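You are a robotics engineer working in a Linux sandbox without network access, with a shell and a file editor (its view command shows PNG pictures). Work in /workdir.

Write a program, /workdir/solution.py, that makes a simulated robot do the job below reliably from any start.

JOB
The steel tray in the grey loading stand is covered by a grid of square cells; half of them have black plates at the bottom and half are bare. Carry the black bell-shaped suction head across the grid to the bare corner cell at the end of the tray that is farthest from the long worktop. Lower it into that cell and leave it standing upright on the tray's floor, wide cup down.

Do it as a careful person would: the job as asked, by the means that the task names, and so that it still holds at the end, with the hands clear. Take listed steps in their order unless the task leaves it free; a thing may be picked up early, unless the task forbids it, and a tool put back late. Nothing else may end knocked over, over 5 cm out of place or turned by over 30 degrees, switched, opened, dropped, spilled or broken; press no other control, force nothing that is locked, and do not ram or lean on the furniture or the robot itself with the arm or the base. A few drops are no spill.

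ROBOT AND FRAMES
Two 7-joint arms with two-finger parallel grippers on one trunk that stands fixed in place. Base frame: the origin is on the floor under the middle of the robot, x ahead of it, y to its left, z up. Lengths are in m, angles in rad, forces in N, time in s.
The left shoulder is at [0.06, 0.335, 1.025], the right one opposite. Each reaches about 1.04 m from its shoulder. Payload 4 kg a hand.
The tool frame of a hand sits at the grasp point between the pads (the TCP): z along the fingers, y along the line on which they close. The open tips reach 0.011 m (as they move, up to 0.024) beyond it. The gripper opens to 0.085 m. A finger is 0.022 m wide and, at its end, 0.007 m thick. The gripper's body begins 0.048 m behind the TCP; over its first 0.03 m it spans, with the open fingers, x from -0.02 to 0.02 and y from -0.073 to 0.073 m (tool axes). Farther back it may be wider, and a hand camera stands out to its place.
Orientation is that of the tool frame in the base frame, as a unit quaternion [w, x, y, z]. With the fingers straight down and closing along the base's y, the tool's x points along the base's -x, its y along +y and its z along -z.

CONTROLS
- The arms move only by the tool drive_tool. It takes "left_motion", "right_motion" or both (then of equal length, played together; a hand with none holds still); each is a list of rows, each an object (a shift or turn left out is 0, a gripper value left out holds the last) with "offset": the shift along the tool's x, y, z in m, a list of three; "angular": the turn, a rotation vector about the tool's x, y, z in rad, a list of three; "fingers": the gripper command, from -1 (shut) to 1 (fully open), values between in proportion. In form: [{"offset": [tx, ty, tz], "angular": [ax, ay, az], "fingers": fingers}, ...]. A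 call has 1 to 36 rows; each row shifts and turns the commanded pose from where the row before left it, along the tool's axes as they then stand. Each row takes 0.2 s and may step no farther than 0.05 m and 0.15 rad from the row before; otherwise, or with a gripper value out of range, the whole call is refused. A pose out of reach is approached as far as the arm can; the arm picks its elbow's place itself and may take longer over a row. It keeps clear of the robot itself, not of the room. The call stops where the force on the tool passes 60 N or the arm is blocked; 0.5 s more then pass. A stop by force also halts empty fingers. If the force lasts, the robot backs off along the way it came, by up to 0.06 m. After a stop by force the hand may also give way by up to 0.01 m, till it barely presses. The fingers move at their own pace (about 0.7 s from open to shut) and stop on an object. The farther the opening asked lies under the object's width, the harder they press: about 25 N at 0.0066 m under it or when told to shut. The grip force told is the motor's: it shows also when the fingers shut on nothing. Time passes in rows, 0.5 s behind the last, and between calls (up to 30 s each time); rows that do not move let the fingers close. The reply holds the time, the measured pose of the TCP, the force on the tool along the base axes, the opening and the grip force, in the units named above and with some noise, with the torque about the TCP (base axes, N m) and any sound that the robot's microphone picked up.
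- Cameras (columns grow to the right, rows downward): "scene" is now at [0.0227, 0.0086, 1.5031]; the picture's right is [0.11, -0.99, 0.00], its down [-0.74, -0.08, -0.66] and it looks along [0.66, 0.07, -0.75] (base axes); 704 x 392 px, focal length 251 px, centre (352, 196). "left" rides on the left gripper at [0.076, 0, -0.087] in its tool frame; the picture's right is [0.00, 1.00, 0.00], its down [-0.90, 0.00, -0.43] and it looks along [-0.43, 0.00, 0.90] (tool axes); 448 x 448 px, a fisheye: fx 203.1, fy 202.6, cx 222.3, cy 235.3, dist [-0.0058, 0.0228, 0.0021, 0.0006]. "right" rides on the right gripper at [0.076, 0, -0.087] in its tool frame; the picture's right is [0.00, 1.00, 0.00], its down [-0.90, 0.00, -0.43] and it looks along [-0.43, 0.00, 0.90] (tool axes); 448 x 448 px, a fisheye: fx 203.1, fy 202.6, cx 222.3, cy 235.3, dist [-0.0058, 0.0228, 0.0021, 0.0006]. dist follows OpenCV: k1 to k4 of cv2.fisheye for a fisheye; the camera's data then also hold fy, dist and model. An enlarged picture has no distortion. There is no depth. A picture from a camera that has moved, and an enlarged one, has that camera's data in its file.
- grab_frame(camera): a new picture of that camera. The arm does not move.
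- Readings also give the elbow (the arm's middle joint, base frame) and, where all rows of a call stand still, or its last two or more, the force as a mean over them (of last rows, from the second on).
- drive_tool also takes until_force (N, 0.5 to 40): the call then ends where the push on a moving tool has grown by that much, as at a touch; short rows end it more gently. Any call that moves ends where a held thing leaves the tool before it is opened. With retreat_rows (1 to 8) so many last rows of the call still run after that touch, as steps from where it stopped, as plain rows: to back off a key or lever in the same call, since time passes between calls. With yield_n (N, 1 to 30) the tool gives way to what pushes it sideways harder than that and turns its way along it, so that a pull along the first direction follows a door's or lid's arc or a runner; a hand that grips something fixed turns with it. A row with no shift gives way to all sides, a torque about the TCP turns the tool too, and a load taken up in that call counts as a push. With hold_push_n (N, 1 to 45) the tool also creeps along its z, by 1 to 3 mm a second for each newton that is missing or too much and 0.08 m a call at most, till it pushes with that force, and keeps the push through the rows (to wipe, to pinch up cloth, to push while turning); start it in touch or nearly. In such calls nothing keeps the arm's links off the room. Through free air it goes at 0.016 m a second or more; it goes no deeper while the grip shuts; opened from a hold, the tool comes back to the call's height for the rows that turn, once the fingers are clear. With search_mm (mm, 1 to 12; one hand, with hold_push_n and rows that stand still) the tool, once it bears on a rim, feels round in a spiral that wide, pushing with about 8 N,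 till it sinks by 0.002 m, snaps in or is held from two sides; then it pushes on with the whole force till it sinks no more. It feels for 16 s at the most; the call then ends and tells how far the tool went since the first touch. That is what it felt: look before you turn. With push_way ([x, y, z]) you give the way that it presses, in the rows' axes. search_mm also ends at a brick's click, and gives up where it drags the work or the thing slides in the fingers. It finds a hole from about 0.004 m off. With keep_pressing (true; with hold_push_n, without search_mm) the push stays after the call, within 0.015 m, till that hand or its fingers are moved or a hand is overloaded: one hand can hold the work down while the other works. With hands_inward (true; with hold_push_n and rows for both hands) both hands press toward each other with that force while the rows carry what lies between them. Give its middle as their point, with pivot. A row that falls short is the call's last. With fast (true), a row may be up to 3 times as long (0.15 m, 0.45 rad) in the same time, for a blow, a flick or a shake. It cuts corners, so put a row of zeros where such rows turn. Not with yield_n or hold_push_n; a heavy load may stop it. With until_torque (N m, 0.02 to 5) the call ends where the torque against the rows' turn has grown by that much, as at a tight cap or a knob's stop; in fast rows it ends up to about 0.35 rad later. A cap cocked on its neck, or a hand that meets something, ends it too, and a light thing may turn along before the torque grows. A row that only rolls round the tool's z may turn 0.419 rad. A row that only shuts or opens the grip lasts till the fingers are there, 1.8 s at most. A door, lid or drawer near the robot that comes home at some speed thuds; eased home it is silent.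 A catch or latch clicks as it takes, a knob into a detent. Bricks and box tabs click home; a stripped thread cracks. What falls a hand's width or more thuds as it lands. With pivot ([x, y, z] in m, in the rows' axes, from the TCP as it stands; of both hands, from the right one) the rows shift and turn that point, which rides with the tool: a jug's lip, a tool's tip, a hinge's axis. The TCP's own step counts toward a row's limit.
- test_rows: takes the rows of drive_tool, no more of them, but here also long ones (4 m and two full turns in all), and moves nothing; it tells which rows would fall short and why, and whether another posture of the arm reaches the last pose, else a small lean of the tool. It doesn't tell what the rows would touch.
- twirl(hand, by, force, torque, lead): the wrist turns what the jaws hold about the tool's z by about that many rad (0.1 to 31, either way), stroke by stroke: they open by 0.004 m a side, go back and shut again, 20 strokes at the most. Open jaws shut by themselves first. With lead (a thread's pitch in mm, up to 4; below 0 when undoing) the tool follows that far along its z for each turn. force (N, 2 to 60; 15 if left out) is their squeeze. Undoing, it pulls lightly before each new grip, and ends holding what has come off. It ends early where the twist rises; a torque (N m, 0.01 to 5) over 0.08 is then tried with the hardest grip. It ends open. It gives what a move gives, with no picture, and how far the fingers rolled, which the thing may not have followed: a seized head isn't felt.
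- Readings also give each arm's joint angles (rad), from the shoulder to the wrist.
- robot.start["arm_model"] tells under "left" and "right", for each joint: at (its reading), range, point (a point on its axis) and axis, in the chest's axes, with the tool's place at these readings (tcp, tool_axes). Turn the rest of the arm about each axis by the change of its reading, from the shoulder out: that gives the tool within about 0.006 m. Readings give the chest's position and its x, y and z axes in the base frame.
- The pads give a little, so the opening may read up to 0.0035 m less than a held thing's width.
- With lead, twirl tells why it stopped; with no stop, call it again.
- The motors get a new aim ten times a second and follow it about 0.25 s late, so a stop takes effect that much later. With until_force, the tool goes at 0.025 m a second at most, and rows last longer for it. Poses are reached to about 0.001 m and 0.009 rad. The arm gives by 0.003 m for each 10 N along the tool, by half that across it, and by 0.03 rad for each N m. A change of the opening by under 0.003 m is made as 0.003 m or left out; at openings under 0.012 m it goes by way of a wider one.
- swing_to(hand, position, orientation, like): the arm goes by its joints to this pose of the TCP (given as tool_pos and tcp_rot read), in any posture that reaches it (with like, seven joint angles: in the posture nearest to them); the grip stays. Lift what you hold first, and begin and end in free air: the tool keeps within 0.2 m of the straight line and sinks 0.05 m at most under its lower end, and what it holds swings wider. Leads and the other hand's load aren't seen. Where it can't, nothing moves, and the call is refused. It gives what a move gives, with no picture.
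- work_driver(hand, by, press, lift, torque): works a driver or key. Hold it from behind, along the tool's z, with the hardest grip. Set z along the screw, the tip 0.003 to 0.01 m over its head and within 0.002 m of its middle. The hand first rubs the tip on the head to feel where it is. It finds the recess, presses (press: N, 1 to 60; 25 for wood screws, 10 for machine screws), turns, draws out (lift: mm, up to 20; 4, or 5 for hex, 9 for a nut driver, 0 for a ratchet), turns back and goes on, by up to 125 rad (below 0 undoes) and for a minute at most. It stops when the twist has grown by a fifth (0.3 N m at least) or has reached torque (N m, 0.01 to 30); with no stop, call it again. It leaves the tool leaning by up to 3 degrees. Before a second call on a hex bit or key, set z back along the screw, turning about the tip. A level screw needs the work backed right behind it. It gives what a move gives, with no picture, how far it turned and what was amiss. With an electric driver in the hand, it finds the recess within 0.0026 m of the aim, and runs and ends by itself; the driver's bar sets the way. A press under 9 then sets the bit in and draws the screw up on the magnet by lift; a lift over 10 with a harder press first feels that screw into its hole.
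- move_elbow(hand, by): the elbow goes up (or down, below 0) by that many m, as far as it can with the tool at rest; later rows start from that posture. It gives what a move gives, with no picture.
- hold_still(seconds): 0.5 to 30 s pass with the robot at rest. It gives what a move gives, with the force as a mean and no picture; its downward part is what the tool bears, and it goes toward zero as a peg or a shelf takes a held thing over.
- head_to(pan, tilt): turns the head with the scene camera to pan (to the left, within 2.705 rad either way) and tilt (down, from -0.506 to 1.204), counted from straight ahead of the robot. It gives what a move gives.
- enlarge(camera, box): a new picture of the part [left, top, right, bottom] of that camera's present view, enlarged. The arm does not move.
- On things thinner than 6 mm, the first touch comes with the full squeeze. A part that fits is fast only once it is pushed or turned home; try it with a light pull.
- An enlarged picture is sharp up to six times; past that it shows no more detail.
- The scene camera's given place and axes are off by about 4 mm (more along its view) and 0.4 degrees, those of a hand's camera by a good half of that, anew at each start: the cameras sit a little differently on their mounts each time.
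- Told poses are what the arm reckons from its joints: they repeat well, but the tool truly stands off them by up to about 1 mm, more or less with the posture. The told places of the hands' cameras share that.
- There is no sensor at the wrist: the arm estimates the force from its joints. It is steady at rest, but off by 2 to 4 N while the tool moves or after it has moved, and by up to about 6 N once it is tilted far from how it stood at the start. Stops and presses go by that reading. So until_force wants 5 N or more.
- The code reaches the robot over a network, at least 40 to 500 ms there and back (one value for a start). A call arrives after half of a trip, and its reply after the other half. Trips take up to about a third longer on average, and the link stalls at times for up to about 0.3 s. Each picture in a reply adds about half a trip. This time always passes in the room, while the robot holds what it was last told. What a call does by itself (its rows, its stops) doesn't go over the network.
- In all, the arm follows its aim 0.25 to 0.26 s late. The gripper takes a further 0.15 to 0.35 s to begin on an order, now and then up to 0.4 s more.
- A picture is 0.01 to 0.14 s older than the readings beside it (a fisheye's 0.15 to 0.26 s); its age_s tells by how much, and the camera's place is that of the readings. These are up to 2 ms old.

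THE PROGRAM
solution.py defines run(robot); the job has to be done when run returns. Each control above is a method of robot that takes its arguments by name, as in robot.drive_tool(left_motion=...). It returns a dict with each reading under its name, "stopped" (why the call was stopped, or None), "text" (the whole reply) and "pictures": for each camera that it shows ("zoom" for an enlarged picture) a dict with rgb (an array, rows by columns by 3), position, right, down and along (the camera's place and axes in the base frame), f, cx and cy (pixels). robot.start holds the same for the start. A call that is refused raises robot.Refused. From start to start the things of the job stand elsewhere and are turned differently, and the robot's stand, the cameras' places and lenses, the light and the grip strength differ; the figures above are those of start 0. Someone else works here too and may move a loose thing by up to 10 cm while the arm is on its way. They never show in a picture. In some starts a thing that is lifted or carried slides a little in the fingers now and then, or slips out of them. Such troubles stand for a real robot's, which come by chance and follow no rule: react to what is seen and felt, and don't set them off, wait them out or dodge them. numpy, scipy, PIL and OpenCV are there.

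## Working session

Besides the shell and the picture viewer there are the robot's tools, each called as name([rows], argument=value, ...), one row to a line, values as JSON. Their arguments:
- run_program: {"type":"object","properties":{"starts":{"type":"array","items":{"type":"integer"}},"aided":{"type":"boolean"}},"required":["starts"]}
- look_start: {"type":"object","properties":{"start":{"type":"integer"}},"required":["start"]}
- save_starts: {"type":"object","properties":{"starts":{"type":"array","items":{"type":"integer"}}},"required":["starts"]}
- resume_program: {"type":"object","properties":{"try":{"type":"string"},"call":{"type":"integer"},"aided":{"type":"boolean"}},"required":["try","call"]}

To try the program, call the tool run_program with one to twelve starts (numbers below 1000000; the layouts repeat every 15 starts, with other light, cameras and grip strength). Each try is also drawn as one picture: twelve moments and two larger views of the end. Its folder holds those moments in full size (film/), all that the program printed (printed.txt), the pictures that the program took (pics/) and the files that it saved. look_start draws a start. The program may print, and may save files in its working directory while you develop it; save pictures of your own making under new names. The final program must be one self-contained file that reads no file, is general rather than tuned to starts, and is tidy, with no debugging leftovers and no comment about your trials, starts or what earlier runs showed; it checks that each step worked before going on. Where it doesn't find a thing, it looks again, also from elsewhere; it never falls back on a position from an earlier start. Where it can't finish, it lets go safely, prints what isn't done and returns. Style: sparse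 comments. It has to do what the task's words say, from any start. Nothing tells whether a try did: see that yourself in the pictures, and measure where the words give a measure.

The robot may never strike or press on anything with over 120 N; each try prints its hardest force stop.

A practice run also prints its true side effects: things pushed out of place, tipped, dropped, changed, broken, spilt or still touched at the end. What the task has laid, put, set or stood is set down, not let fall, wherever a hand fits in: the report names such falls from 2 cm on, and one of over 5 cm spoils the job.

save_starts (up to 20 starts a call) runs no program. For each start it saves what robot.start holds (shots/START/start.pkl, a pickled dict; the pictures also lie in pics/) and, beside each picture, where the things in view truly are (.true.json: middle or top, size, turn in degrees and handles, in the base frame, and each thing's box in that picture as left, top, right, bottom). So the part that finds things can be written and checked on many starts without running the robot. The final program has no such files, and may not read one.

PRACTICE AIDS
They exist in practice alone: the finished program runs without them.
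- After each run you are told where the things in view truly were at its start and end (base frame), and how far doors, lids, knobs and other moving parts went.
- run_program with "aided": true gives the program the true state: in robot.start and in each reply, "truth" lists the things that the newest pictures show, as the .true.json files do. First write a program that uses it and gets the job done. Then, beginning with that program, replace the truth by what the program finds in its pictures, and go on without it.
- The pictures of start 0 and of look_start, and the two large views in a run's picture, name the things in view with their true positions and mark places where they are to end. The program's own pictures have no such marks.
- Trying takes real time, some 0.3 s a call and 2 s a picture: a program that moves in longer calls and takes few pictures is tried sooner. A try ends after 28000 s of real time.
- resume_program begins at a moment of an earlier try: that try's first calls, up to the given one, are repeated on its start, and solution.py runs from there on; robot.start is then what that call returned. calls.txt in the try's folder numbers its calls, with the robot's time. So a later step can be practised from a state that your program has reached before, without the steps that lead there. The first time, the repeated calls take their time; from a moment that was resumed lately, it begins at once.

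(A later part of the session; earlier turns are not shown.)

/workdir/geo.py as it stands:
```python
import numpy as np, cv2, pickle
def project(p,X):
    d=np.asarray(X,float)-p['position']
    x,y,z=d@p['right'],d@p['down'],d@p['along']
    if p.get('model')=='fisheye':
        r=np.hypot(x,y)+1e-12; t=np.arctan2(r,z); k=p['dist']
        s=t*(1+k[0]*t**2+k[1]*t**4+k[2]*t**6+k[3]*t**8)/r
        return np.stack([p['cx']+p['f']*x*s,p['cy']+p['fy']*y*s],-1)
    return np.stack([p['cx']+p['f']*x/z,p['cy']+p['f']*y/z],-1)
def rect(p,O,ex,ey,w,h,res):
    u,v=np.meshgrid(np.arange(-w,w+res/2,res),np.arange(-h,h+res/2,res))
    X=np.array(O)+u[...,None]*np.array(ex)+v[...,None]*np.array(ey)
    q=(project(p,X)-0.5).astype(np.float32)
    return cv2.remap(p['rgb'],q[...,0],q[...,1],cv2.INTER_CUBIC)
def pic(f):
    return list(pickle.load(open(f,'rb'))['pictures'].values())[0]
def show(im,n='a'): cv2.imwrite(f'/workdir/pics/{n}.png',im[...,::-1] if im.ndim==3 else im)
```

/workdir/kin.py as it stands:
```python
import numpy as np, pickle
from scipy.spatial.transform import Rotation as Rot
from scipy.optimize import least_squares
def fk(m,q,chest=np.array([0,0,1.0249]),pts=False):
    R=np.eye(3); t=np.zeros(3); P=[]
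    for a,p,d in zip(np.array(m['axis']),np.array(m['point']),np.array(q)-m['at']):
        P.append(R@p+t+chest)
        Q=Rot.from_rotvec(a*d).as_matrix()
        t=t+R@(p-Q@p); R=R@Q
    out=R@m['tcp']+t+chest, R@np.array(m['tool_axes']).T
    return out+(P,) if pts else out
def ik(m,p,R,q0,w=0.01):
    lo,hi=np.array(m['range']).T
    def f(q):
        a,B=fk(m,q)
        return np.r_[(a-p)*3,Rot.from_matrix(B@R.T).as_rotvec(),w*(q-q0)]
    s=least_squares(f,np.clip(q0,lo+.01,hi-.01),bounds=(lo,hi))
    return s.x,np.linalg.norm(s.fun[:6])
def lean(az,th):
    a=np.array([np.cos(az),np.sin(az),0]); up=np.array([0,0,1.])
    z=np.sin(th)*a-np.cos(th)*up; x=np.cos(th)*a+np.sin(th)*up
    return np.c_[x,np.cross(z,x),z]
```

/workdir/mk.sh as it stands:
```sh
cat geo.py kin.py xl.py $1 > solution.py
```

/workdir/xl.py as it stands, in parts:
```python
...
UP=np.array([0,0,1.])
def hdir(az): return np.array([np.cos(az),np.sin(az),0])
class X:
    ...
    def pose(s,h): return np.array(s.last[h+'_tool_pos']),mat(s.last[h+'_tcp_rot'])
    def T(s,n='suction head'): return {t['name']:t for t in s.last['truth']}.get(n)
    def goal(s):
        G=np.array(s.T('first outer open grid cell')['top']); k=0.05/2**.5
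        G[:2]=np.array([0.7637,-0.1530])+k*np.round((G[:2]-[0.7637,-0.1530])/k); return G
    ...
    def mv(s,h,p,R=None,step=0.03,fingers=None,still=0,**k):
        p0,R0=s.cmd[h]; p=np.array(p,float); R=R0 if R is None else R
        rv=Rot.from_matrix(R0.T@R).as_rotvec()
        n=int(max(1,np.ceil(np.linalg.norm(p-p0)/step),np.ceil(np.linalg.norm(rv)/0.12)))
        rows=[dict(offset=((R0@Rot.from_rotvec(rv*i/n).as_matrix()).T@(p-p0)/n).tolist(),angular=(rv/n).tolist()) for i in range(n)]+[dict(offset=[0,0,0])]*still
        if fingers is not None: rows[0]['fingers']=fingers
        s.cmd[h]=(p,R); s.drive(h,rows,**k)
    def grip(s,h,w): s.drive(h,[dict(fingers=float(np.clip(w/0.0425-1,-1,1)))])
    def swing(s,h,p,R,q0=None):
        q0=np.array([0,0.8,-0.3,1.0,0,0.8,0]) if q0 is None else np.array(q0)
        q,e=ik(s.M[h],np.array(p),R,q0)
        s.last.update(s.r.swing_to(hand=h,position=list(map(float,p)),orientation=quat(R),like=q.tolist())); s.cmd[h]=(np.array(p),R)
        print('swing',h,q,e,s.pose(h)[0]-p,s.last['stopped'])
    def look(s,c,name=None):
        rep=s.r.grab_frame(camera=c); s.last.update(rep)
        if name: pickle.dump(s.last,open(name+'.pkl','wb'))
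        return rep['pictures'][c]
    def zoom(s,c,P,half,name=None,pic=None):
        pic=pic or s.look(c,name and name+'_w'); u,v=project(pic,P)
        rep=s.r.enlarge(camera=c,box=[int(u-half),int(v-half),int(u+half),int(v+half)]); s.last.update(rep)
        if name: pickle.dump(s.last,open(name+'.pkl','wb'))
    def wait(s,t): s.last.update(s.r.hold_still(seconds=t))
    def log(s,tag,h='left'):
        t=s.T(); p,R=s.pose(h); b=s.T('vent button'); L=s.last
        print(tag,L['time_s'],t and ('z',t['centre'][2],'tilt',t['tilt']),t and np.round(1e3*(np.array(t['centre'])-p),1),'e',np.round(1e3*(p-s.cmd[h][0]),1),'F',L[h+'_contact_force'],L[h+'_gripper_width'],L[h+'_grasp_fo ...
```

run_program(starts=[3,17,19,28,29,32,33,34], aided=true)

```text
start 3: the program ran to its end; ended at 32 s after 14 calls; force stops 0; side effects: suction head vent is still touched; picture: runs/008_start3/film.png
truly, at the start (base frame, m): suction head middle [0.518, 0.16, 0.89], turned -33.0 degrees; first outer open grid cell top [0.693, -0.153, 0.795], turned 135.0 degrees; loading stand middle [0.711, 0.001, 0.43], turned 135.0 degrees; disc deburrer plug middle [0.25, 0.467, 0.912], turned 135.0 degrees
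truly, at the end (base frame, m): suction head middle [0.57, 0.224, 0.89], turned -22.0 degrees; first outer open grid cell top [0.693, -0.153, 0.795], turned 135.0 degrees; loading stand middle [0.711, 0.001, 0.43], turned 135.0 degrees; vent button middle [0.57, 0.223, 0.923], slid to -0.0 (shut 0.0, open 0.003); black nest plate middle [0.766, 0.148, 0.8], turned 135.0 degrees; black nest plate middle [0.626, 0.009, 0.8], turned 135.0 degrees; steel cell grid middle [0.742, 0.033, 0.817], turned 135.0 degrees; sliding carrier plate middle [0.761, 0.045, 0.826], slid to 0.0 (shut 0.0, open 0.24); steel parts tray middle [0.743, 0.034, 0.812], turned 135.0 degrees; square cover plate middle [0.691, 0.48, 0.871], turned 136.0 degrees; square cover plate middle [0.615, 0.553, 0.871], turned 131.0 degrees; disc deburrer plug middle [0.25, 0.467, 0.912], turned 135.0 degrees; disc deburrer cord middle [0.286, 0.524, 0.896]; machined bush middle [0.419, 0.642, 0.902], turned 135.0 degrees
truly, parts that move: sliding carrier plate slides from 0 (shut) to 240 (open) mm: 0 at the start, 0 to 0 on the way, 0 at the end; vent button slides from 0 (shut) to 3 (open) mm: -0 at the start, -0 to -0 on the way, -0 at the end

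start 17: the program crashed; ended at 0 s after 0 calls; force stops 0; side effects: none; picture: runs/008_start17/film.png
truly, at the start (base frame, m): suction head middle [0.513, 0.197, 0.89], turned 61.0 degrees; loading stand middle [0.711, 0.001, 0.43], turned 135.0 degrees; vent button middle [0.513, 0.197, 0.922], slid to -0.0 (shut 0.0, open 0.003); black nest plate middle [0.626, 0.009, 0.8], turned 135.0 degrees; disc deburrer plug middle [0.25, 0.467, 0.912], turned 135.0 degrees; steel cell grid middle [0.742, 0.033, 0.817], turned 135.0 degrees; steel parts tray middle [0.743, 0.034, 0.812], turned 135.0 degrees; sliding carrier plate middle [0.761, 0.045, 0.826], slid to 0.0 (shut 0.0, open 0.24)
truly, at the end (base frame, m): suction head middle [0.513, 0.197, 0.89], turned 61.0 degrees; loading stand middle [0.711, 0.001, 0.43], turned 135.0 degrees; vent button middle [0.513, 0.197, 0.922], slid to -0.0 (shut 0.0, open 0.003); black nest plate middle [0.626, 0.009, 0.8], turned 135.0 degrees; disc deburrer plug middle [0.25, 0.467, 0.912], turned 135.0 degrees; steel cell grid middle [0.742, 0.033, 0.817], turned 135.0 degrees; steel parts tray middle [0.743, 0.034, 0.812], turned 135.0 degrees; sliding carrier plate middle [0.761, 0.045, 0.826], slid to 0.0 (shut 0.0, open 0.24)
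truly, parts that move: vent button slides from 0 (shut) to 3 (open) mm: -0 at the start, -0 to -0 on the way, -0 at the end; sliding carrier plate slides from 0 (shut) to 240 (open) mm: 0 at the start, 0 to 0 on the way, 0 at the end
Traceback (most recent call last):
  File "solution.py", line 85, in run
    x=X(robot); G=x.goal(); H=np.array(x.T()['centre']); L='left'
                  ~~~~~~^^
  File "solution.py", line 54, in goal
    G=np.array(s.T('first outer open grid cell')['top']); k=0.05/2**.5
               ~~~~~~~~~~~~~~~~~~~~~~~~~~~~~~~~~^^^^^^^
TypeError: 'NoneType' object is not subscriptable

start 19: the program ran to its end; ended at 24 s after 14 calls; force stops 0; side effects: suction head is still touched; picture: runs/008_start19/film.png
truly, at the start (base frame, m): suction head middle [0.542, 0.149, 0.89], turned -89.0 degrees; first outer open grid cell top [0.764, -0.153, 0.795], turned 135.0 degrees; loading stand middle [0.782, 0.001, 0.43], turned 135.0 degrees; vent button middle [0.542, 0.149, 0.922], slid to -0.0 (shut 0.0, open 0.003); disc deburrer plug middle [0.321, 0.467, 0.912], turned 135.0 degrees; disc deburrer cord middle [0.357, 0.524, 0.896]
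truly, at the end (base frame, m): suction head middle [0.58, 0.192, 0.901], turned -79.0 degrees; first outer open grid cell top [0.764, -0.153, 0.795], turned 135.0 degrees; loading stand middle [0.782, 0.001, 0.43], turned 135.0 degrees; black nest plate middle [0.697, 0.009, 0.8], turned 135.0 degrees; black nest plate middle [0.837, 0.148, 0.8], turned 135.0 degrees; steel cell grid middle [0.813, 0.033, 0.817], turned 135.0 degrees; sliding carrier plate middle [0.832, 0.045, 0.826], slid to 0.0 (shut 0.0, open 0.24); steel parts tray middle [0.814, 0.034, 0.812], turned 135.0 degrees; square cover plate middle [0.68, 0.561, 0.871], turned 136.0 degrees; disc deburrer plug middle [0.321, 0.467, 0.912], turned 135.0 degrees; disc deburrer cord middle [0.357, 0.524, 0.896]; square cover plate middle [0.605, 0.634, 0.871], turned 131.0 degrees
truly, parts that move: vent button slides from 0 (shut) to 3 (open) mm: -0 at the start, -0 to -0 on the way, -0 at the end; sliding carrier plate slides from 0 (shut) to 240 (open) mm: 0 at the start, 0 to 0 on the way, 0 at the end

start 28: the program ran to its end; ended at 168 s after 83 calls; force stops 0; side effects: suction head is still touched; picture: runs/008_start28/film.png
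truly, at the start (base frame, m): suction head middle [0.585, 0.202, 0.89], turned 70.0 degrees; first outer open grid cell top [0.764, -0.153, 0.795], turned 135.0 degrees; loading stand middle [0.782, 0.001, 0.43], turned 135.0 degrees; vent button middle [0.585, 0.202, 0.922], slid to -0.0 (shut 0.0, open 0.003); disc deburrer plug middle [0.321, 0.467, 0.912], turned 135.0 degrees; disc deburrer cord middle [0.357, 0.524, 0.896]; black nest plate middle [0.697, 0.009, 0.8], turned 135.0 degrees
truly, at the end (base frame, m): suction head middle [0.585, 0.203, 0.89], turned 70.0 degrees; first outer open grid cell top [0.764, -0.153, 0.795], turned 135.0 degrees; loading stand middle [0.782, 0.001, 0.43], turned 135.0 degrees; vent button middle [0.585, 0.203, 0.922], slid to -0.0 (shut 0.0, open 0.003); black nest plate middle [0.697, 0.009, 0.8], turned 135.0 degrees; black nest plate middle [0.837, 0.148, 0.8], turned 135.0 degrees; steel cell grid middle [0.813, 0.033, 0.817], turned 135.0 degrees; steel parts tray middle [0.814, 0.034, 0.812], turned 135.0 degrees; sliding carrier plate middle [0.832, 0.045, 0.826], slid to 0.0 (shut 0.0, open 0.24); square cover plate middle [0.693, 0.549, 0.871], turned 136.0 degrees; disc deburrer plug middle [0.321, 0.467, 0.912], turned 135.0 degrees; disc deburrer cord middle [0.357, 0.524, 0.896]; square cover plate middle [0.617, 0.622, 0.871], turned 131.0 degrees; machined bush middle [0.49, 0.642, 0.902], turned 135.0 degrees
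truly, parts that move: vent button slides from 0 (shut) to 3 (open) mm: -0 at the start, -0 to 3 on the way, -0 at the end; sliding carrier plate slides from 0 (shut) to 240 (open) mm: 0 at the start, 0 to 0 on the way, 0 at the end

start 29: the program ran to its end; ended at 147 s after 77 calls; force stops 0; side effects: suction head is still touched; picture: runs/008_start29/film.png
truly, at the start (base frame, m): suction head middle [0.466, 0.117, 0.89], turned -32.0 degrees; first outer open grid cell top [0.693, -0.153, 0.795], turned 135.0 degrees; loading stand middle [0.711, 0.001, 0.43], turned 135.0 degrees; vent button middle [0.466, 0.117, 0.922], slid to -0.0 (shut 0.0, open 0.003); disc deburrer plug middle [0.25, 0.467, 0.912], turned 135.0 degrees; disc deburrer cord middle [0.286, 0.524, 0.896]; black nest plate middle [0.626, 0.009, 0.8], turned 135.0 degrees
truly, at the end (base frame, m): suction head middle [0.508, 0.176, 0.89], turned -25.0 degrees; first outer open grid cell top [0.693, -0.153, 0.795], turned 135.0 degrees; loading stand middle [0.711, 0.001, 0.43], turned 135.0 degrees; vent button middle [0.508, 0.176, 0.922], slid to -0.0 (shut 0.0, open 0.003); black nest plate middle [0.626, 0.009, 0.8], turned 135.0 degrees; black nest plate middle [0.766, 0.148, 0.8], turned 135.0 degrees; steel cell grid middle [0.742, 0.033, 0.817], turned 135.0 degrees; steel parts tray middle [0.743, 0.034, 0.812], turned 135.0 degrees; sliding carrier plate middle [0.761, 0.045, 0.826], slid to 0.0 (shut 0.0, open 0.24); disc deburrer plug middle [0.25, 0.467, 0.912], turned 135.0 degrees; disc deburrer cord middle [0.286, 0.524, 0.896]
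truly, parts that move: vent button slides from 0 (shut) to 3 (open) mm: -0 at the start, -0 to 3 on the way, -0 at the end; sliding carrier plate slides from 0 (shut) to 240 (open) mm: 0 at the start, 0 to 0 on the way, 0 at the end

start 32: the program ran to its end; ended at 190 s after 83 calls; force stops 0; side effects: suction head is still touched; picture: runs/008_start32/film.png
truly, at the start (base frame, m): suction head middle [0.513, 0.197, 0.89], turned 61.0 degrees; first outer open grid cell top [0.693, -0.153, 0.795], turned 135.0 degrees; loading stand middle [0.711, 0.001, 0.43], turned 135.0 degrees; vent button middle [0.513, 0.197, 0.922], slid to -0.0 (shut 0.0, open 0.003); disc deburrer plug middle [0.25, 0.467, 0.912], turned 135.0 degrees; disc deburrer cord middle [0.286, 0.524, 0.896]; black nest plate middle [0.626, 0.009, 0.8], turned 135.0 degrees
truly, at the end (base frame, m): suction head middle [0.512, 0.196, 0.89], turned 62.0 degrees; first outer open grid cell top [0.693, -0.153, 0.795], turned 135.0 degrees; loading stand middle [0.711, 0.001, 0.43], turned 135.0 degrees; vent button middle [0.512, 0.196, 0.922], slid to -0.0 (shut 0.0, open 0.003); black nest plate middle [0.626, 0.009, 0.8], turned 135.0 degrees; black nest plate middle [0.766, 0.148, 0.8], turned 135.0 degrees; steel cell grid middle [0.742, 0.033, 0.817], turned 135.0 degrees; steel parts tray middle [0.743, 0.034, 0.812], turned 135.0 degrees; sliding carrier plate middle [0.761, 0.045, 0.826], slid to 0.0 (shut 0.0, open 0.24); square cover plate middle [0.624, 0.547, 0.871], turned 136.0 degrees; disc deburrer plug middle [0.25, 0.467, 0.912], turned 135.0 degrees; disc deburrer cord middle [0.286, 0.524, 0.896]; square cover plate middle [0.549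, 0.619, 0.871], turned 131.0 degrees
truly, parts that move: vent button slides from 0 (shut) to 3 (open) mm: -0 at the start, -0 to 3 on the way, -0 at the end; sliding carrier plate slides from 0 (shut) to 240 (open) mm: 0 at the start, 0 to 0 on the way, 0 at the end

start 33: the program ran to its end; ended at 146 s after 77 calls; force stops 0; side effects: suction head is still touched; picture: runs/008_start33/film.png
truly, at the start (base frame, m): suction head middle [0.518, 0.16, 0.89], turned -33.0 degrees; first outer open grid cell top [0.693, -0.153, 0.795], turned 135.0 degrees; loading stand middle [0.711, 0.001, 0.43], turned 135.0 degrees; vent button middle [0.518, 0.16, 0.922], slid to -0.0 (shut 0.0, open 0.003); disc deburrer plug middle [0.25, 0.467, 0.912], turned 135.0 degrees; black nest plate middle [0.626, 0.009, 0.8], turned 135.0 degrees; disc deburrer cord middle [0.286, 0.524, 0.896]; steel cell grid middle [0.742, 0.033, 0.817], turned 135.0 degrees
truly, at the end (base frame, m): suction head middle [0.446, 0.12, 0.89], turned -34.0 degrees; first outer open grid cell top [0.693, -0.153, 0.795], turned 135.0 degrees; loading stand middle [0.711, 0.001, 0.43], turned 135.0 degrees; vent button middle [0.446, 0.12, 0.922], slid to -0.0 (shut 0.0, open 0.003); black nest plate middle [0.626, 0.009, 0.8], turned 135.0 degrees; steel cell grid middle [0.742, 0.033, 0.817], turned 135.0 degrees; steel parts tray middle [0.743, 0.034, 0.812], turned 135.0 degrees; sliding carrier plate middle [0.761, 0.045, 0.826], slid to 0.0 (shut 0.0, open 0.24); black nest plate middle [0.766, 0.148, 0.8], turned 135.0 degrees; disc deburrer plug middle [0.25, 0.467, 0.912], turned 135.0 degrees; disc deburrer cord middle [0.286, 0.524, 0.896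]; square cover plate middle [0.691, 0.48, 0.871], turned 136.0 degrees
truly, parts that move: vent button slides from 0 (shut) to 3 (open) mm: -0 at the start, -0 to 3 on the way, -0 at the end; sliding carrier plate slides from 0 (shut) to 240 (open) mm: 0 at the start, 0 to 0 on the way, 0 at the end

start 34: the program ran to its end; ended at 167 s after 83 calls; force stops 0; side effects: suction head is still touched; picture: runs/008_start34/film.png
truly, at the start (base frame, m): suction head middle [0.542, 0.149, 0.89], turned -89.0 degrees; first outer open grid cell top [0.764, -0.153, 0.795], turned 135.0 degrees; loading stand middle [0.782, 0.001, 0.43], turned 135.0 degrees; vent button middle [0.542, 0.149, 0.922], slid to -0.0 (shut 0.0, open 0.003); disc deburrer plug middle [0.321, 0.467, 0.912], turned 135.0 degrees; black nest plate middle [0.697, 0.009, 0.8], turned 135.0 degrees; disc deburrer cord middle [0.357, 0.524, 0.896]
truly, at the end (base frame, m): suction head middle [0.542, 0.149, 0.89], turned -89.0 degrees; first outer open grid cell top [0.764, -0.153, 0.795], turned 135.0 degrees; loading stand middle [0.782, 0.001, 0.43], turned 135.0 degrees; vent button middle [0.542, 0.149, 0.922], slid to -0.0 (shut 0.0, open 0.003); black nest plate middle [0.697, 0.009, 0.8], turned 135.0 degrees; steel cell grid middle [0.813, 0.033, 0.817], turned 135.0 degrees; steel parts tray middle [0.814, 0.034, 0.812], turned 135.0 degrees; black nest plate middle [0.837, 0.148, 0.8], turned 135.0 degrees; sliding carrier plate middle [0.832, 0.045, 0.826], slid to 0.0 (shut 0.0, open 0.24); disc deburrer plug middle [0.321, 0.467, 0.912], turned 135.0 degrees; disc deburrer cord middle [0.357, 0.524, 0.896]; square cover plate middle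 [0.68, 0.561, 0.871], turned 136.0 degrees
truly, parts that move: vent button slides from 0 (shut) to 3 (open) mm: -0 at the start, -0 to 3 on the way, -0 at the end; sliding carrier plate slides from 0 (shut) to 240 (open) mm: 0 at the start, 0 to 0 on the way, 0 at the end
```

```bash
cd /workdir/runs; cat > ../f.sh <<'E'
sed "s/[][(),>']//g; s/  */ /g" "$@" | cut -c1-130
E
for s in 3 17 19 28 29 32 33 34; do echo "== $s"; sh ../f.sh 008_start$s/log.txt | awk '$1=="light"{printf "L%s/%s ",$18,$19} $1=="shut"{printf "z%s t%s o%s | ",$3,$5,$9} $1=="carry"{printf "%s/%s ",$9,$5} $1=="put"{print ""} /STUCK|LOST|FREE/{print}'; done; sh ../f.sh 008_start17/log.txt | tail -14
```

```text
== 3
L0.056/1.1 zz ttilt o-39.3 | -57./tilt LOST
== 17
== 19
L0.056/2.3 zz ttilt o-39.4 | -54.2/tilt LOST
== 28
L0.056/1.1 zz ttilt o-42.5 | STUCK
L0.056/2.7 zz ttilt o-39. | -39.4/tilt -39.5/tilt -39.3/tilt -39.1/tilt 
L0.056/4.1 zz ttilt o-40.2 | STUCK
L0.056/2.2 zz ttilt o-43. | L0.056/0.7 zz ttilt o-42.1 | FREE False
== 29
L0.0559/2.1 zz ttilt o-43. | STUCK
L0.0564/3.1 zz ttilt o-39.3 | -38.6/tilt -38.8/tilt -38.6/tilt -39.2/tilt 
L0.0564/8.8 zz ttilt o-39. | -38.1/tilt -38.9/tilt -38.7/tilt -38.5/tilt 
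L0.0564/2.1 zz ttilt o-39.1 | L0.0564/2.3 zz ttilt o-42.1 | FREE False
== 32
L0.056/2.1 zz ttilt o-42.2 | STUCK
L0.056/3.3 zz ttilt o-39.4 | -39.5/tilt -39.3/tilt -39.7/tilt -39.8/tilt 
L0.056/6.9 zz ttilt o-39.7 | STUCK
L0.056/0.1 zz ttilt o-41.8 | L0.056/1.4 zz ttilt o-42.4 | FREE False
== 33
L0.0564/3.5 zz ttilt o-38.9 | -38.6/tilt -38.6/tilt -38.8/tilt -39.3/tilt 
L0.0559/2.9 zz ttilt o-42.8 | STUCK
L0.0559/8.7 zz ttilt o-39.5 | -39.3/tilt -38.8/tilt -39.5/tilt -39.6/tilt 
L0.0559/0.1 zz ttilt o-42.6 | L0.0559/0.6 zz ttilt o-42.4 | FREE False
== 34
L0.056/2.8 zz ttilt o-42.8 | STUCK
L0.056/4.7 zz ttilt o-39.4 | -39.5/tilt -38.9/tilt -39.2/tilt -39.6/tilt 
L0.056/5.8 zz ttilt o-39.4 | STUCK
L0.0564/1.6 zz ttilt o-42.4 | L0.0564/2.6 zz ttilt o-41.4 | FREE False
```

```bash
cd /workdir/runs; sh ../f.sh 008_start34/log.txt | grep -v carry | sed -n '3,12p;16,40p' | cut -c1-100; for s in 3 19; do sh ../f.sh 008_start$s/log.txt | tail -3; done
```

```text
light 20.5 z 0.89 tilt 0 3.9 -2. -39.1 e -0. 0.5 0. F 0.6 0.9 0.4 0.056 2.8 -0.0 
lift 21.5 z 0.89 tilt 0 4. -1.7 -42. e -0.1 0.2 -0.1 F -0.8 0.3 -1.8 0.0555 0.1 -0.0 
shut 22.8 z 0.89 tilt 0 3.4 -1.7 -42.8 e 0.5 0.2 0.7 F -0.4 0.1 0.4 0.0552 40.0 -0.0 
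STUCK
waited 43.4 z 0.89 tilt 0 3.4 -1.7 -42.8 e 0.5 0.2 0.7 F -0.1 0.0 0.8 0.0552 40.1 -0.0 
vent0.002 50.2 z 0.89 tilt 0 5.1 -1.3 -60.4 e -0.4 -0.5 -0.1 F -1.4 -0.6 -0.4 0.0 31.1 -0.0 
vent0 51.1 z 0.89 tilt 0 4.7 -1.1 -59.2 e -0. -0.7 0.7 F -0.7 -0.5 0.5 0.0 30.4 0.0 
vent-0.002 51.9 z 0.89 tilt 0 4.9 -1.9 -57.3 e -0.2 0.1 0.8 F -0.6 -0.1 1.6 0.0 30.0 0.0018 
vent-0.003 52.7 z 0.89 tilt 0 4.9 -1.9 -56.3 e -0.2 0.1 0.8 F -0.6 0.4 2.4 0.0 29.7 0.0028 
vent-0.004 53.5 z 0.89 tilt 0 4.9 -1.9 -56.1 e -0.2 0.1 1.6 F -0.8 0.6 3.5 0.0 29.5 0.003 
shut 62.3 z 0.892 tilt 0 3.7 -1.3 -39.4 e 0.2 -0.2 -0.7 F 0.2 -0.1 -1.5 0.056 36.7 -0.0 
put 72.3 z 0.89 tilt 0 3.4 -1.4 -41.1 e 0.5 -0.1 0. F 0.0 0.1 -0.1 0.0752 0.1 -0.0 
pre 75.2 z 0.89 tilt 0 3.8 -1.8 -38.8 e 0.1 0.3 -0.3 F -0.4 0.4 0.5 0.0592 0.0 -0.0 
light 76.4 z 0.89 tilt 0 3.9 -1.7 -38.8 e -0. 0.2 -0.3 F -0.6 -0.1 0.1 0.056 5.8 -0.0 
lift 77.5 z 0.89 tilt 0 3.6 -1.7 -39.2 e 0.3 0.2 -2.9 F -0.7 0.2 -6.6 0.056 7.0 -0.0 
shut 78.7 z 0.89 tilt 0 3.5 -1.7 -39.4 e 0.4 0.2 -2.7 F 0.0 -0.6 -8.8 0.056 37.1 -0.0 
STUCK
waited 99.3 z 0.89 tilt 1 3.6 -1.6 -39.5 e 0.3 0.1 -2.6 F 0.3 -0.6 -8.8 0.056 37.2 -0.0 
vent0.002 105.7 z 0.89 tilt 0 4.4 -2.2 -60.4 e 0.3 0.4 -0.1 F 0.6 -1.1 0.5 0.0 28.8 -0.0 
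vent0 106.5 z 0.89 tilt 0 4.2 -2. -59. e 0.5 0.2 0.5 F 0.7 0.2 1.4 0.0 30.0 0.0001 
vent-0.002 107.3 z 0.89 tilt 0 4.3 -2. -57.3 e 0.4 0.2 0.8 F 0.9 0.4 2.2 0.0 30.2 0.0019 
vent-0.003 108.2 z 0.89 tilt 0 4.3 -1.7 -56.1 e 0.4 -0.1 0.6 F 0.2 0.1 3.4 0.0 30.0 0.003 
vent-0.004 109.0 z 0.89 tilt 0 4.3 -1.7 -56. e 0.4 -0.1 1.5 F -0.2 0.3 4.7 0.0 29.8 0.003 
pre 114.5 z 0.89 tilt 0 3.6 -1.8 -38.7 e 0.3 0.3 -0.4 F 0.0 0.7 0.4 0.0588 0.2 -0.0 
light 115.8 z 0.89 tilt 0 3.7 -1.6 -38.8 e 0.2 0.1 -0.3 F 1.3 1.3 0.7 0.0564 1.6 -0.0 
lift 116.9 z 0.89 tilt 0 3.6 -1.5 -42.4 e 0.3 0. 0.3 F 0.5 0.5 -0.9 0.0555 0.0 -0.0 
shut 118.1 z 0.89 tilt 0 3.2 -1.3 -42.4 e 0.7 -0.2 0.3 F 0.4 0.0 -0.8 0.0552 39.7 -0.0 
push 118.9 z 0.89 tilt 0 3.2 -1.3 -42.4 e 0.7 -0.2 5.3 F -1.7 1.1 7.3 0.0552 39.7 -0.0 
pull 119.7 z 0.89 tilt 0 3.2 -1.3 -42.4 e 0.7 -0.2 0.3 F 0.1 0.1 1.1 0.0552 39.9 -0.0 
waited 145.3 z 0.89 tilt 0 3.2 -1.3 -42.4 e 0.7 -0.2 0.3 F 0.0 0.2 1.7 0.0552 39.6 -0.0 
vent0.002 152.5 z 0.89 tilt 0 4.7 -1.7 -60.5 e -0. -0.1 0. F -0.1 1.3 0.7 0.0 31.3 -0.0 
vent0 153.3 z 0.89 tilt 0 4.4 -1.6 -58.7 e 0.3 -0.2 0.2 F 0.5 0.2 0.5 0.0 29.9 0.0004 
vent-0.002 154.1 z 0.89 tilt 0 4.6 -1.7 -57.2 e 0.1 -0.1 0.7 F 0.4 0.4 2.7 0.0 29.8 0.002 
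vent-0.003 155.0 z 0.89 tilt 0 4.6 -1.6 -56.1 e 0.1 -0.2 0.6 F 0.1 -0.1 3.6 0.0 30.0 0.003 
vent-0.004 155.8 z 0.89 tilt 0 4.6 -1.6 -56.1 e 0.1 -0.2 1.6 F -0.3 -0.3 5.3 0.0 29.8 0.003 
shut 27.8 z 0.892 tilt 0 3.6 -1.4 -39.3 e 0.3 -0.1 -0.8 F 0.6 1.6 -1.6 0.056 19.2 -0.0 
carry 31.3 z 0.89 tilt 1 -3.7 1.3 -57. e 0. 0. 0. F 0.6 2.3 -1.2 0.0123 20.7 -0.0 stopped in row 5 left hand: the held thing left 
LOST
shut 21.6 z 0.892 tilt 0 4.9 -0.9 -39.4 e -0. 0.4 -0.7 F -0.8 -0.3 -1.1 0.056 32.2 -0.0 
carry 24.4 z 0.9 tilt 51 -17.2 -14.7 -54.2 e 0. 0. 0. F -1.9 -0.8 1.5 0.0 27.7 -0.0 stopped in row 4 left hand: the held thing lef
LOST
```

```bash
cd /workdir; cat > e3.py <<'E'
def run(robot):
    x=X(robot); x.mv('right',[0.4,-0.4,1.12]); x.look('scene'); G=x.goal(); H=np.array(x.T()['centre']); L='left'
    th=np.radians(12); az=np.arctan2(H[1]-0.335,H[0]-0.06)
    Rp=lean(az,th); U=hdir(np.pi/4)
    def tcp(H,depth): return H+[0,0,0.03-depth]-0.020*Rp[:,2]
    x.swing(L,H+[0,0,0.15],Rp); x.mv(L,H+[0,0,0.07]); x.wait(3); x.look(L)
    def pick(depth):
        H=np.array(x.T()['centre']); P=tcp(H,depth)
        x.mv(L,tcp(H,-0.012)); x.mv(L,P); 
        x.grip(L,0.0545); x.log('light')
        x.mv(L,P+[0,0,0.003],step=0.002); x.log('lift')
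        x.grip(L,0); x.log('shut')
        return H,P,x.T()['centre'][2]>0.8912
    def vent(P):
        H=np.array(x.T()['centre'])
        x.mv(L,P); x.grip(L,0.075); x.mv(L,tcp(H,-0.025)); x.grip(L,0)
        B=H+[0,0,0.035]-0.024*Rp[:,2]
        x.mv(L,B+[0,0,0.006]); x.mv(L,B+[0,0,-0.0035],step=0.003); x.log('vent')
        x.mv(L,B+[0,0,0.015]); x.grip(L,0.075)
    for depth in (0.033,0.033,0.033,0.011,0.011,0.011):
        for i in range(3):
            H,P,ok=pick(depth)
            if ok: break
            print('STUCK'); vent(P)
        x.mv(L,P+[0,0,0.025]); d=U*(-0.2 if (H-G)@U>0.12 else 0.2)
        for f in (0.25,0.5,1,0.5,0):
            x.mv(L,P+[0,0,0.025]+d*f,step=0.02); x.log('carry')
            if x.last['left_gripper_width']<0.05: print('LOST'); x.look(L); return
        dz=x.T()['centre'][2]-0.89
        x.mv(L,x.cmd[L][0]-[0,0,dz-0.002]); x.grip(L,0.075); x.log('put')
E
sh mk.sh e3.py; cat > s.sh <<'E'
for f in "$@"; do echo "== $f"; sh /workdir/f.sh $f/log.txt | awk '$1=="light"{printf "L%s/%s ",$18,$19} $1=="shut"{printf "z%s o%s | ",$4,$9} $1=="carry"{printf "%s/%s/%s ",$9,$6,$19} $1=="put"{print ""} /STUCK|LOST|FREE/{print}'; done
E
```

```text
(no output)
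```

run_program(starts=[3,19,7,0], aided=true)

```text
start 3: the program ran to its end; ended at 96 s after 53 calls; force stops 0; side effects: none; picture: runs/009_start3/film.png
truly, at the start (base frame, m): suction head middle [0.518, 0.16, 0.89], turned -33.0 degrees; first outer open grid cell top [0.693, -0.153, 0.795], turned 135.0 degrees; loading stand middle [0.711, 0.001, 0.43], turned 135.0 degrees; disc deburrer plug middle [0.25, 0.467, 0.912], turned 135.0 degrees
truly, at the end (base frame, m): suction head middle [0.522, 0.165, 0.89], turned -26.0 degrees; first outer open grid cell top [0.693, -0.153, 0.795], turned 135.0 degrees; loading stand middle [0.711, 0.001, 0.43], turned 135.0 degrees; vent button middle [0.522, 0.165, 0.922], slid to -0.0 (shut 0.0, open 0.003); black nest plate middle [0.626, 0.009, 0.8], turned 135.0 degrees; black nest plate middle [0.766, 0.148, 0.8], turned 135.0 degrees; steel cell grid middle [0.742, 0.033, 0.817], turned 135.0 degrees; sliding carrier plate middle [0.761, 0.045, 0.826], slid to 0.0 (shut 0.0, open 0.24); steel parts tray middle [0.743, 0.034, 0.812], turned 135.0 degrees; square cover plate middle [0.691, 0.48, 0.871], turned 136.0 degrees; square cover plate middle [0.615, 0.553, 0.871], turned 131.0 degrees; disc deburrer plug middle [0.25, 0.467, 0.912], turned 135.0 degrees; disc deburrer cord middle [0.286, 0.524, 0.896]
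truly, parts that move: sliding carrier plate slides from 0 (shut) to 240 (open) mm: 0 at the start, 0 to 0 on the way, 0 at the end; vent button slides from 0 (shut) to 3 (open) mm: -0 at the start, -0 to -0 on the way, -0 at the end

start 19: the program ran to its end; ended at 173 s after 145 calls; force stops 0; side effects: none; picture: runs/009_start19/film.png
truly, at the start (base frame, m): suction head middle [0.542, 0.149, 0.89], turned -89.0 degrees; first outer open grid cell top [0.764, -0.153, 0.795], turned 135.0 degrees; loading stand middle [0.782, 0.001, 0.43], turned 135.0 degrees; vent button middle [0.542, 0.149, 0.922], slid to -0.0 (shut 0.0, open 0.003); disc deburrer plug middle [0.321, 0.467, 0.912], turned 135.0 degrees; disc deburrer cord middle [0.357, 0.524, 0.896]
truly, at the end (base frame, m): suction head middle [0.599, 0.198, 0.89], turned -87.0 degrees; first outer open grid cell top [0.764, -0.153, 0.795], turned 135.0 degrees; loading stand middle [0.782, 0.001, 0.43], turned 135.0 degrees; vent button middle [0.599, 0.198, 0.922], slid to -0.0 (shut 0.0, open 0.003); black nest plate middle [0.697, 0.009, 0.8], turned 135.0 degrees; black nest plate middle [0.837, 0.148, 0.8], turned 135.0 degrees; steel cell grid middle [0.813, 0.033, 0.817], turned 135.0 degrees; sliding carrier plate middle [0.832, 0.045, 0.826], slid to 0.0 (shut 0.0, open 0.24); steel parts tray middle [0.814, 0.034, 0.812], turned 135.0 degrees; square cover plate middle [0.68, 0.561, 0.871], turned 136.0 degrees; disc deburrer plug middle [0.321, 0.467, 0.912], turned 135.0 degrees; disc deburrer cord middle [0.357, 0.524, 0.896]; square cover plate middle [0.605, 0.634, 0.871], turned 131.0 degrees; machined bush middle [0.49, 0.642, 0.902], turned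 135.0 degrees
truly, parts that move: vent button slides from 0 (shut) to 3 (open) mm: -0 at the start, -0 to 2.5 on the way, -0 at the end; sliding carrier plate slides from 0 (shut) to 240 (open) mm: 0 at the start, 0 to 0 on the way, 0 at the end

start 7: the program ran to its end; ended at 27 s after 16 calls; force stops 0; side effects: none; picture: runs/009_start7/film.png
truly, at the start (base frame, m): suction head middle [0.694, 0.261, 0.89], turned -38.0 degrees; first outer open grid cell top [0.728, -0.188, 0.795], turned 135.0 degrees; loading stand middle [0.746, -0.034, 0.43], turned 135.0 degrees; disc deburrer plug middle [0.286, 0.431, 0.912], turned 135.0 degrees; disc deburrer cord middle [0.321, 0.489, 0.896]; black nest plate middle [0.662, -0.026, 0.8], turned 135.0 degrees; abrasive disc middle [0.21, 0.564, 0.961], turned to 0.0 degrees (shut 0.0, open 360.0)
truly, at the end (base frame, m): suction head middle [0.655, 0.124, 0.867], turned 74.0 degrees; first outer open grid cell top [0.728, -0.188, 0.795], turned 135.0 degrees; loading stand middle [0.746, -0.034, 0.43], turned 135.0 degrees; black nest plate middle [0.662, -0.026, 0.8], turned 135.0 degrees; black nest plate middle [0.801, 0.113, 0.8], turned 135.0 degrees; steel cell grid middle [0.777, -0.003, 0.817], turned 135.0 degrees; steel parts tray middle [0.778, -0.001, 0.812], turned 135.0 degrees; sliding carrier plate middle [0.796, 0.01, 0.826], slid to -0.0 (shut 0.0, open 0.24); disc deburrer plug middle [0.286, 0.431, 0.912], turned 135.0 degrees; disc deburrer cord middle [0.321, 0.489, 0.896]
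truly, parts that move: abrasive disc turns from 0 (shut) to 360 (open) degrees: 0 at the start, 0 to 0 on the way, 0 at the end; sliding carrier plate slides from 0 (shut) to 240 (open) mm: 0 at the start, 0 to 0 on the way, -0 at the end; vent button slides from 0 (shut) to 3 (open) mm: -0 at the start, -0 to -0 on the way, -0 at the end

start 0: the program ran to its end; ended at 276 s after 183 calls; force stops 0; side effects: none; picture: runs/009_start0/film.png
truly, at the start (base frame, m): suction head middle [0.677, 0.285, 0.89], turned 73.0 degrees; first outer open grid cell top [0.764, -0.153, 0.795], turned 135.0 degrees; loading stand middle [0.782, 0.001, 0.43], turned 135.0 degrees; disc deburrer plug middle [0.321, 0.467, 0.912], turned 135.0 degrees; black nest plate middle [0.697, 0.009, 0.8], turned 135.0 degrees; disc deburrer cord middle [0.357, 0.524, 0.896]
truly, at the end (base frame, m): suction head middle [0.679, 0.292, 0.89], turned 77.0 degrees; first outer open grid cell top [0.764, -0.153, 0.795], turned 135.0 degrees; loading stand middle [0.782, 0.001, 0.43], turned 135.0 degrees; vent button middle [0.679, 0.292, 0.922], slid to -0.0 (shut 0.0, open 0.003); black nest plate middle [0.837, 0.148, 0.8], turned 135.0 degrees; square cover plate middle [0.704, 0.537, 0.871], turned 136.0 degrees; steel cell grid middle [0.813, 0.033, 0.817], turned 135.0 degrees; sliding carrier plate middle [0.832, 0.045, 0.826], slid to 0.0 (shut 0.0, open 0.24); black nest plate middle [0.697, 0.009, 0.8], turned 135.0 degrees; steel parts tray middle [0.814, 0.034, 0.812], turned 135.0 degrees; square cover plate middle [0.629, 0.61, 0.871], turned 131.0 degrees; disc deburrer cord middle [0.357, 0.524, 0.896]; disc deburrer plug middle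 [0.321, 0.467, 0.912], turned 135.0 degrees; machined bush middle [0.49, 0.642, 0.902], turned 135.0 degrees; machined bush middle [0.537, 0.689, 0.902], turned 135.0 degrees; finished part carrier middle [0.467, 0.665, 0.876], turned 135.0 degrees
truly, parts that move: sliding carrier plate slides from 0 (shut) to 240 (open) mm: 0 at the start, 0 to 0 on the way, 0 at the end; vent button slides from 0 (shut) to 3 (open) mm: -0 at the start, -0 to 2.9 on the way, -0 at the end
```

```bash
cd /workdir/runs; sh ../s.sh 009*
```

```text
== 009_start0
L0.056/3.7 z0.89 o-17.2 | STUCK
L0.056/3.3 z0.892 o-17.3 | -17.4/0/22.5 -30.9/1/22.5 -32./6/22.3 -31.4/11/21.4 -31.3/11/22.2 
L0.0564/2.9 z0.89 o-17.1 | STUCK
L0.0564/5.3 z0.893 o-16.6 | -16.6/0/23.0 -17./0/23.2 -16.7/0/22.7 -16.6/0/23.1 -16.9/0/22.7 
L0.056/3.0 z0.89 o-17.4 | STUCK
L0.056/3.1 z0.892 o-17.1 | -27.5/1/22.6 -28.2/1/22.8 -28.3/1/23.0 -27.8/1/22.5 -28./1/22.9 
L0.056/5.0 z0.89 o-39. | STUCK
L0.056/3.9 z0.89 o-39.6 | STUCK
L0.056/2.3 z0.892 o-39. | -45.3/0/24.3 -45.2/0/23.9 -45.6/0/24.0 -45.8/0/24.4 -46./0/23.9 
L0.0556/3.3 z0.89 o-39.9 | STUCK
L0.056/4.6 z0.89 o-39.3 | STUCK
L0.056/4.7 z0.89 o-39.3 | STUCK
-64.4/0/0.1 -64.2/0/0.0 -63.6/0/0.1 -63.7/0/0.0 -63.2/0/0.0 
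L0.056/3.1 z0.892 o-39.2 | -39.6/0/22.5 -39.3/0/22.6 -39.3/0/23.0 -39.3/0/22.4 -39.4/0/22.8 
== 009_start19
L0.0565/5.3 z0.89 o-17.3 | STUCK
L0.0565/5.7 z0.892 o-17.6 | -17.4/0/31.7 -17.5/0/31.9 -18.3/3/31.9 -18.4/3/31.8 -18.2/3/31.2 
L0.056/4.0 z0.892 o-17.9 | -17.8/0/31.8 -19.1/4/31.8 -19.1/4/31.6 -19./4/31.9 -18.9/4/31.5 
L0.056/3.1 z0.892 o-17.6 | -18.2/0/31.9 -17.5/0/32.1 -17.7/0/31.7 -17.7/0/32.5 -17.6/0/32.0 
L0.0555/3.0 z0.89 o-43. | STUCK
L0.0555/1.8 z0.89 o-43.7 | STUCK
L0.0555/3.3 z0.892 o-39.7 | -39.5/0/32.9 -39.7/0/32.2 -46.6/0/27.8 -47.6/0/32.0 -46.7/0/32.3 
L0.0555/2.4 z0.892 o-40.2 | -39.9/0/31.8 -39.7/0/31.3 -40.2/0/31.9 -40./0/31.6 -46.3/0/27.4 
L0.0555/2.3 z0.89 o-43.8 | STUCK
L0.0555/1.3 z0.89 o-43. | STUCK
L0.0555/1.8 z0.893 o-40.2 | -47./0/26.9 -65./0/13.9 LOST
== 009_start3
L0.056/3.0 z0.892 o-16.8 | -17.2/0/19.5 -16.7/0/19.1 -38.8/12/20.7 -38.6/11/21.0 -38.5/11/20.6 
L0.0563/3.8 z0.892 o-17.3 | -16.6/0/19.4 -17.1/0/18.8 -16.5/0/18.5 -17.3/0/19.2 -16.9/0/19.2 
L0.0563/3.5 z0.892 o-17.3 | -16.7/0/19.5 -17.9/1/19.0 -39.4/10/20.9 -39.3/9/20.4 -39.4/9/20.7 
L0.056/4.0 z0.892 o-39.6 | -64.3/0/2.7 LOST
== 009_start7
L0.0564/3.2 z0.892 o-16.7 | -16.6/0/19.5 -16.9/0/18.8 -62.6/110/1.1 LOST
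```

```bash
cd /workdir; cat > e4.py <<'E'
def run(robot):
    x=X(robot); L='left'; Rr='right'
    x.mv(Rr,[0.35,-0.45,1.15]); x.mv(L,[0.35,0.55,1.2]); x.last.update(robot.head_to(pan=0.0,tilt=0.8)); x.look('scene','sc'); G=x.goal(); H=np.array(x.T()['centre'])
    x.last.update(robot.enlarge(camera='scene',box=[176,110,528,306])); pickle.dump(x.last,open('scz.pkl','wb'))
    U=hdir(np.pi/4); V=hdir(-np.pi/4)
    th=np.radians(42); az=np.arctan2(H[1]-0.335,H[0]-0.06)+np.radians(0 if H[0]>0.6 else 35)
    Rp=lean(az,th)
    def z(h,name,half=62): x.zoom(h,np.array(x.T()['centre'])+[0,0,0.02],half,name)
    x.swing(L,H+[0,0,0.15],Rp); z(L,'a1'); x.mv(L,H+[0,0,0.07]); x.wait(3); z(L,'a2')
    for k in range(4):
        H=np.array(x.T()['centre']); P=H+[0,0,0.015]-0.001*hdir(az)
        x.mv(L,P+[0,0,0.055]); x.mv(L,P-[0,0,0.003]); x.grip(L,0.060); x.log('pre')
        x.mv(L,P+[0,0,0.006],step=0.0015,fingers=0.0545/0.0425-1); x.log('rise')
        if x.T()['centre'][2]>0.8912: break
        print('STUCK')
        x.mv(L,P); x.grip(L,0.075); x.mv(L,P+[0,0,0.06]); x.grip(L,0)
        B=H+[0,0,0.035]-0.024*Rp[:,2]+0.011*Rp[:,0]
        x.mv(L,B+[0,0,0.006]); x.mv(L,B+[0,0,-0.0035],step=0.003); x.log('vent')
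        x.mv(L,B+[0,0,0.015]); x.grip(L,0.085)
    x.grip(L,0); x.log('shut'); x.mv(L,P+[0,0,0.010]); z(L,'h1',75)
    Rg=lean(-np.pi/4,th); C=G+0.033*U-0.0327*V; C[2]=0.84
    off=x.pose(L)[0][2]-x.T()['centre'][2]+0.03
    i=np.clip(np.round((H-C)@U/0.066),0,3)
    for n,Q in enumerate((C+i*0.066*U-0.196*V+0.03*UP,C+i*0.066*U-0.13*V+0.01*UP,C+i*0.066*U+0.01*UP,C+0.01*UP)):
        x.mv(L,Q+off*UP,Rg,step=0.02); x.log('carry'); z(L,'c%d'%n,75)
    x.mv(L,x.cmd[L][0]-0.015*UP,step=0.003,until_force=5); x.log('stand'); x.grip(L,0.085); x.mv(L,x.cmd[L][0]+0.06*UP); x.log('left'); z(L,'s1')
    x.mv(L,G-0.2*V+0.05*U+0.2*UP,lean(-np.pi/4,np.radians(55)))
    az=np.arctan2(G[1]+0.335,G[0]-0.06); Rs=lean(az,np.radians(14))
    H=np.array(x.T()['centre']); P=H+[0,0,0.03-0.011]-0.020*Rs[:,2]
    x.swing(Rr,P+[-0.05,0,0.1],Rs,[-0.5,1,-0.5,1,0.3,1,0]); z(Rr,'r1'); x.mv(Rr,P+0.03*UP); z(Rr,'r2'); x.mv(Rr,P); x.grip(Rr,0.062); x.grip(Rr,0); x.log('rshut',Rr); z(Rr,'r3',75)
    x.mv(Rr,P+0.004*UP); x.log('rlift',Rr)
    Q=P+(G-H)*[1,1,0]
    x.mv(Rr,Q+0.004*UP,step=0.015); x.log('over',Rr); z(Rr,'r4',75); z(Rr,'r4b',110); z(L,'l4',50)
    for d in (0.002*U,-0.002*U,0.002*V,-0.002*V,0.001*U,-0.001*U,0.001*V,-0.001*V,0*U):
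        x.mv(Rr,Q+0.003*UP+d); e=x.pose(Rr)[0]-Q; x.mv(Rr,Q-0.003*UP+d,step=0.002); f=x.pose(Rr)[0]-Q
        print('try',np.round(1e3*np.array([e@U,e@V,f@U,f@V,f[2]]),1),x.T()['tilt'],x.last['right_contact_force']); x.mv(Rr,Q+0.003*UP+d)
    z(Rr,'r5',75); z(L,'l5',50)
    x.mv(Rr,Q-0.047*UP,step=0.004,until_force=5); x.log('in',Rr); z(Rr,'r6',75); z(L,'l6',50)
    x.grip(Rr,0.07); x.mv(Rr,Q+0.02*UP); z(Rr,'r7')
E
sh mk.sh e4.py
```

```text
(no output)
```

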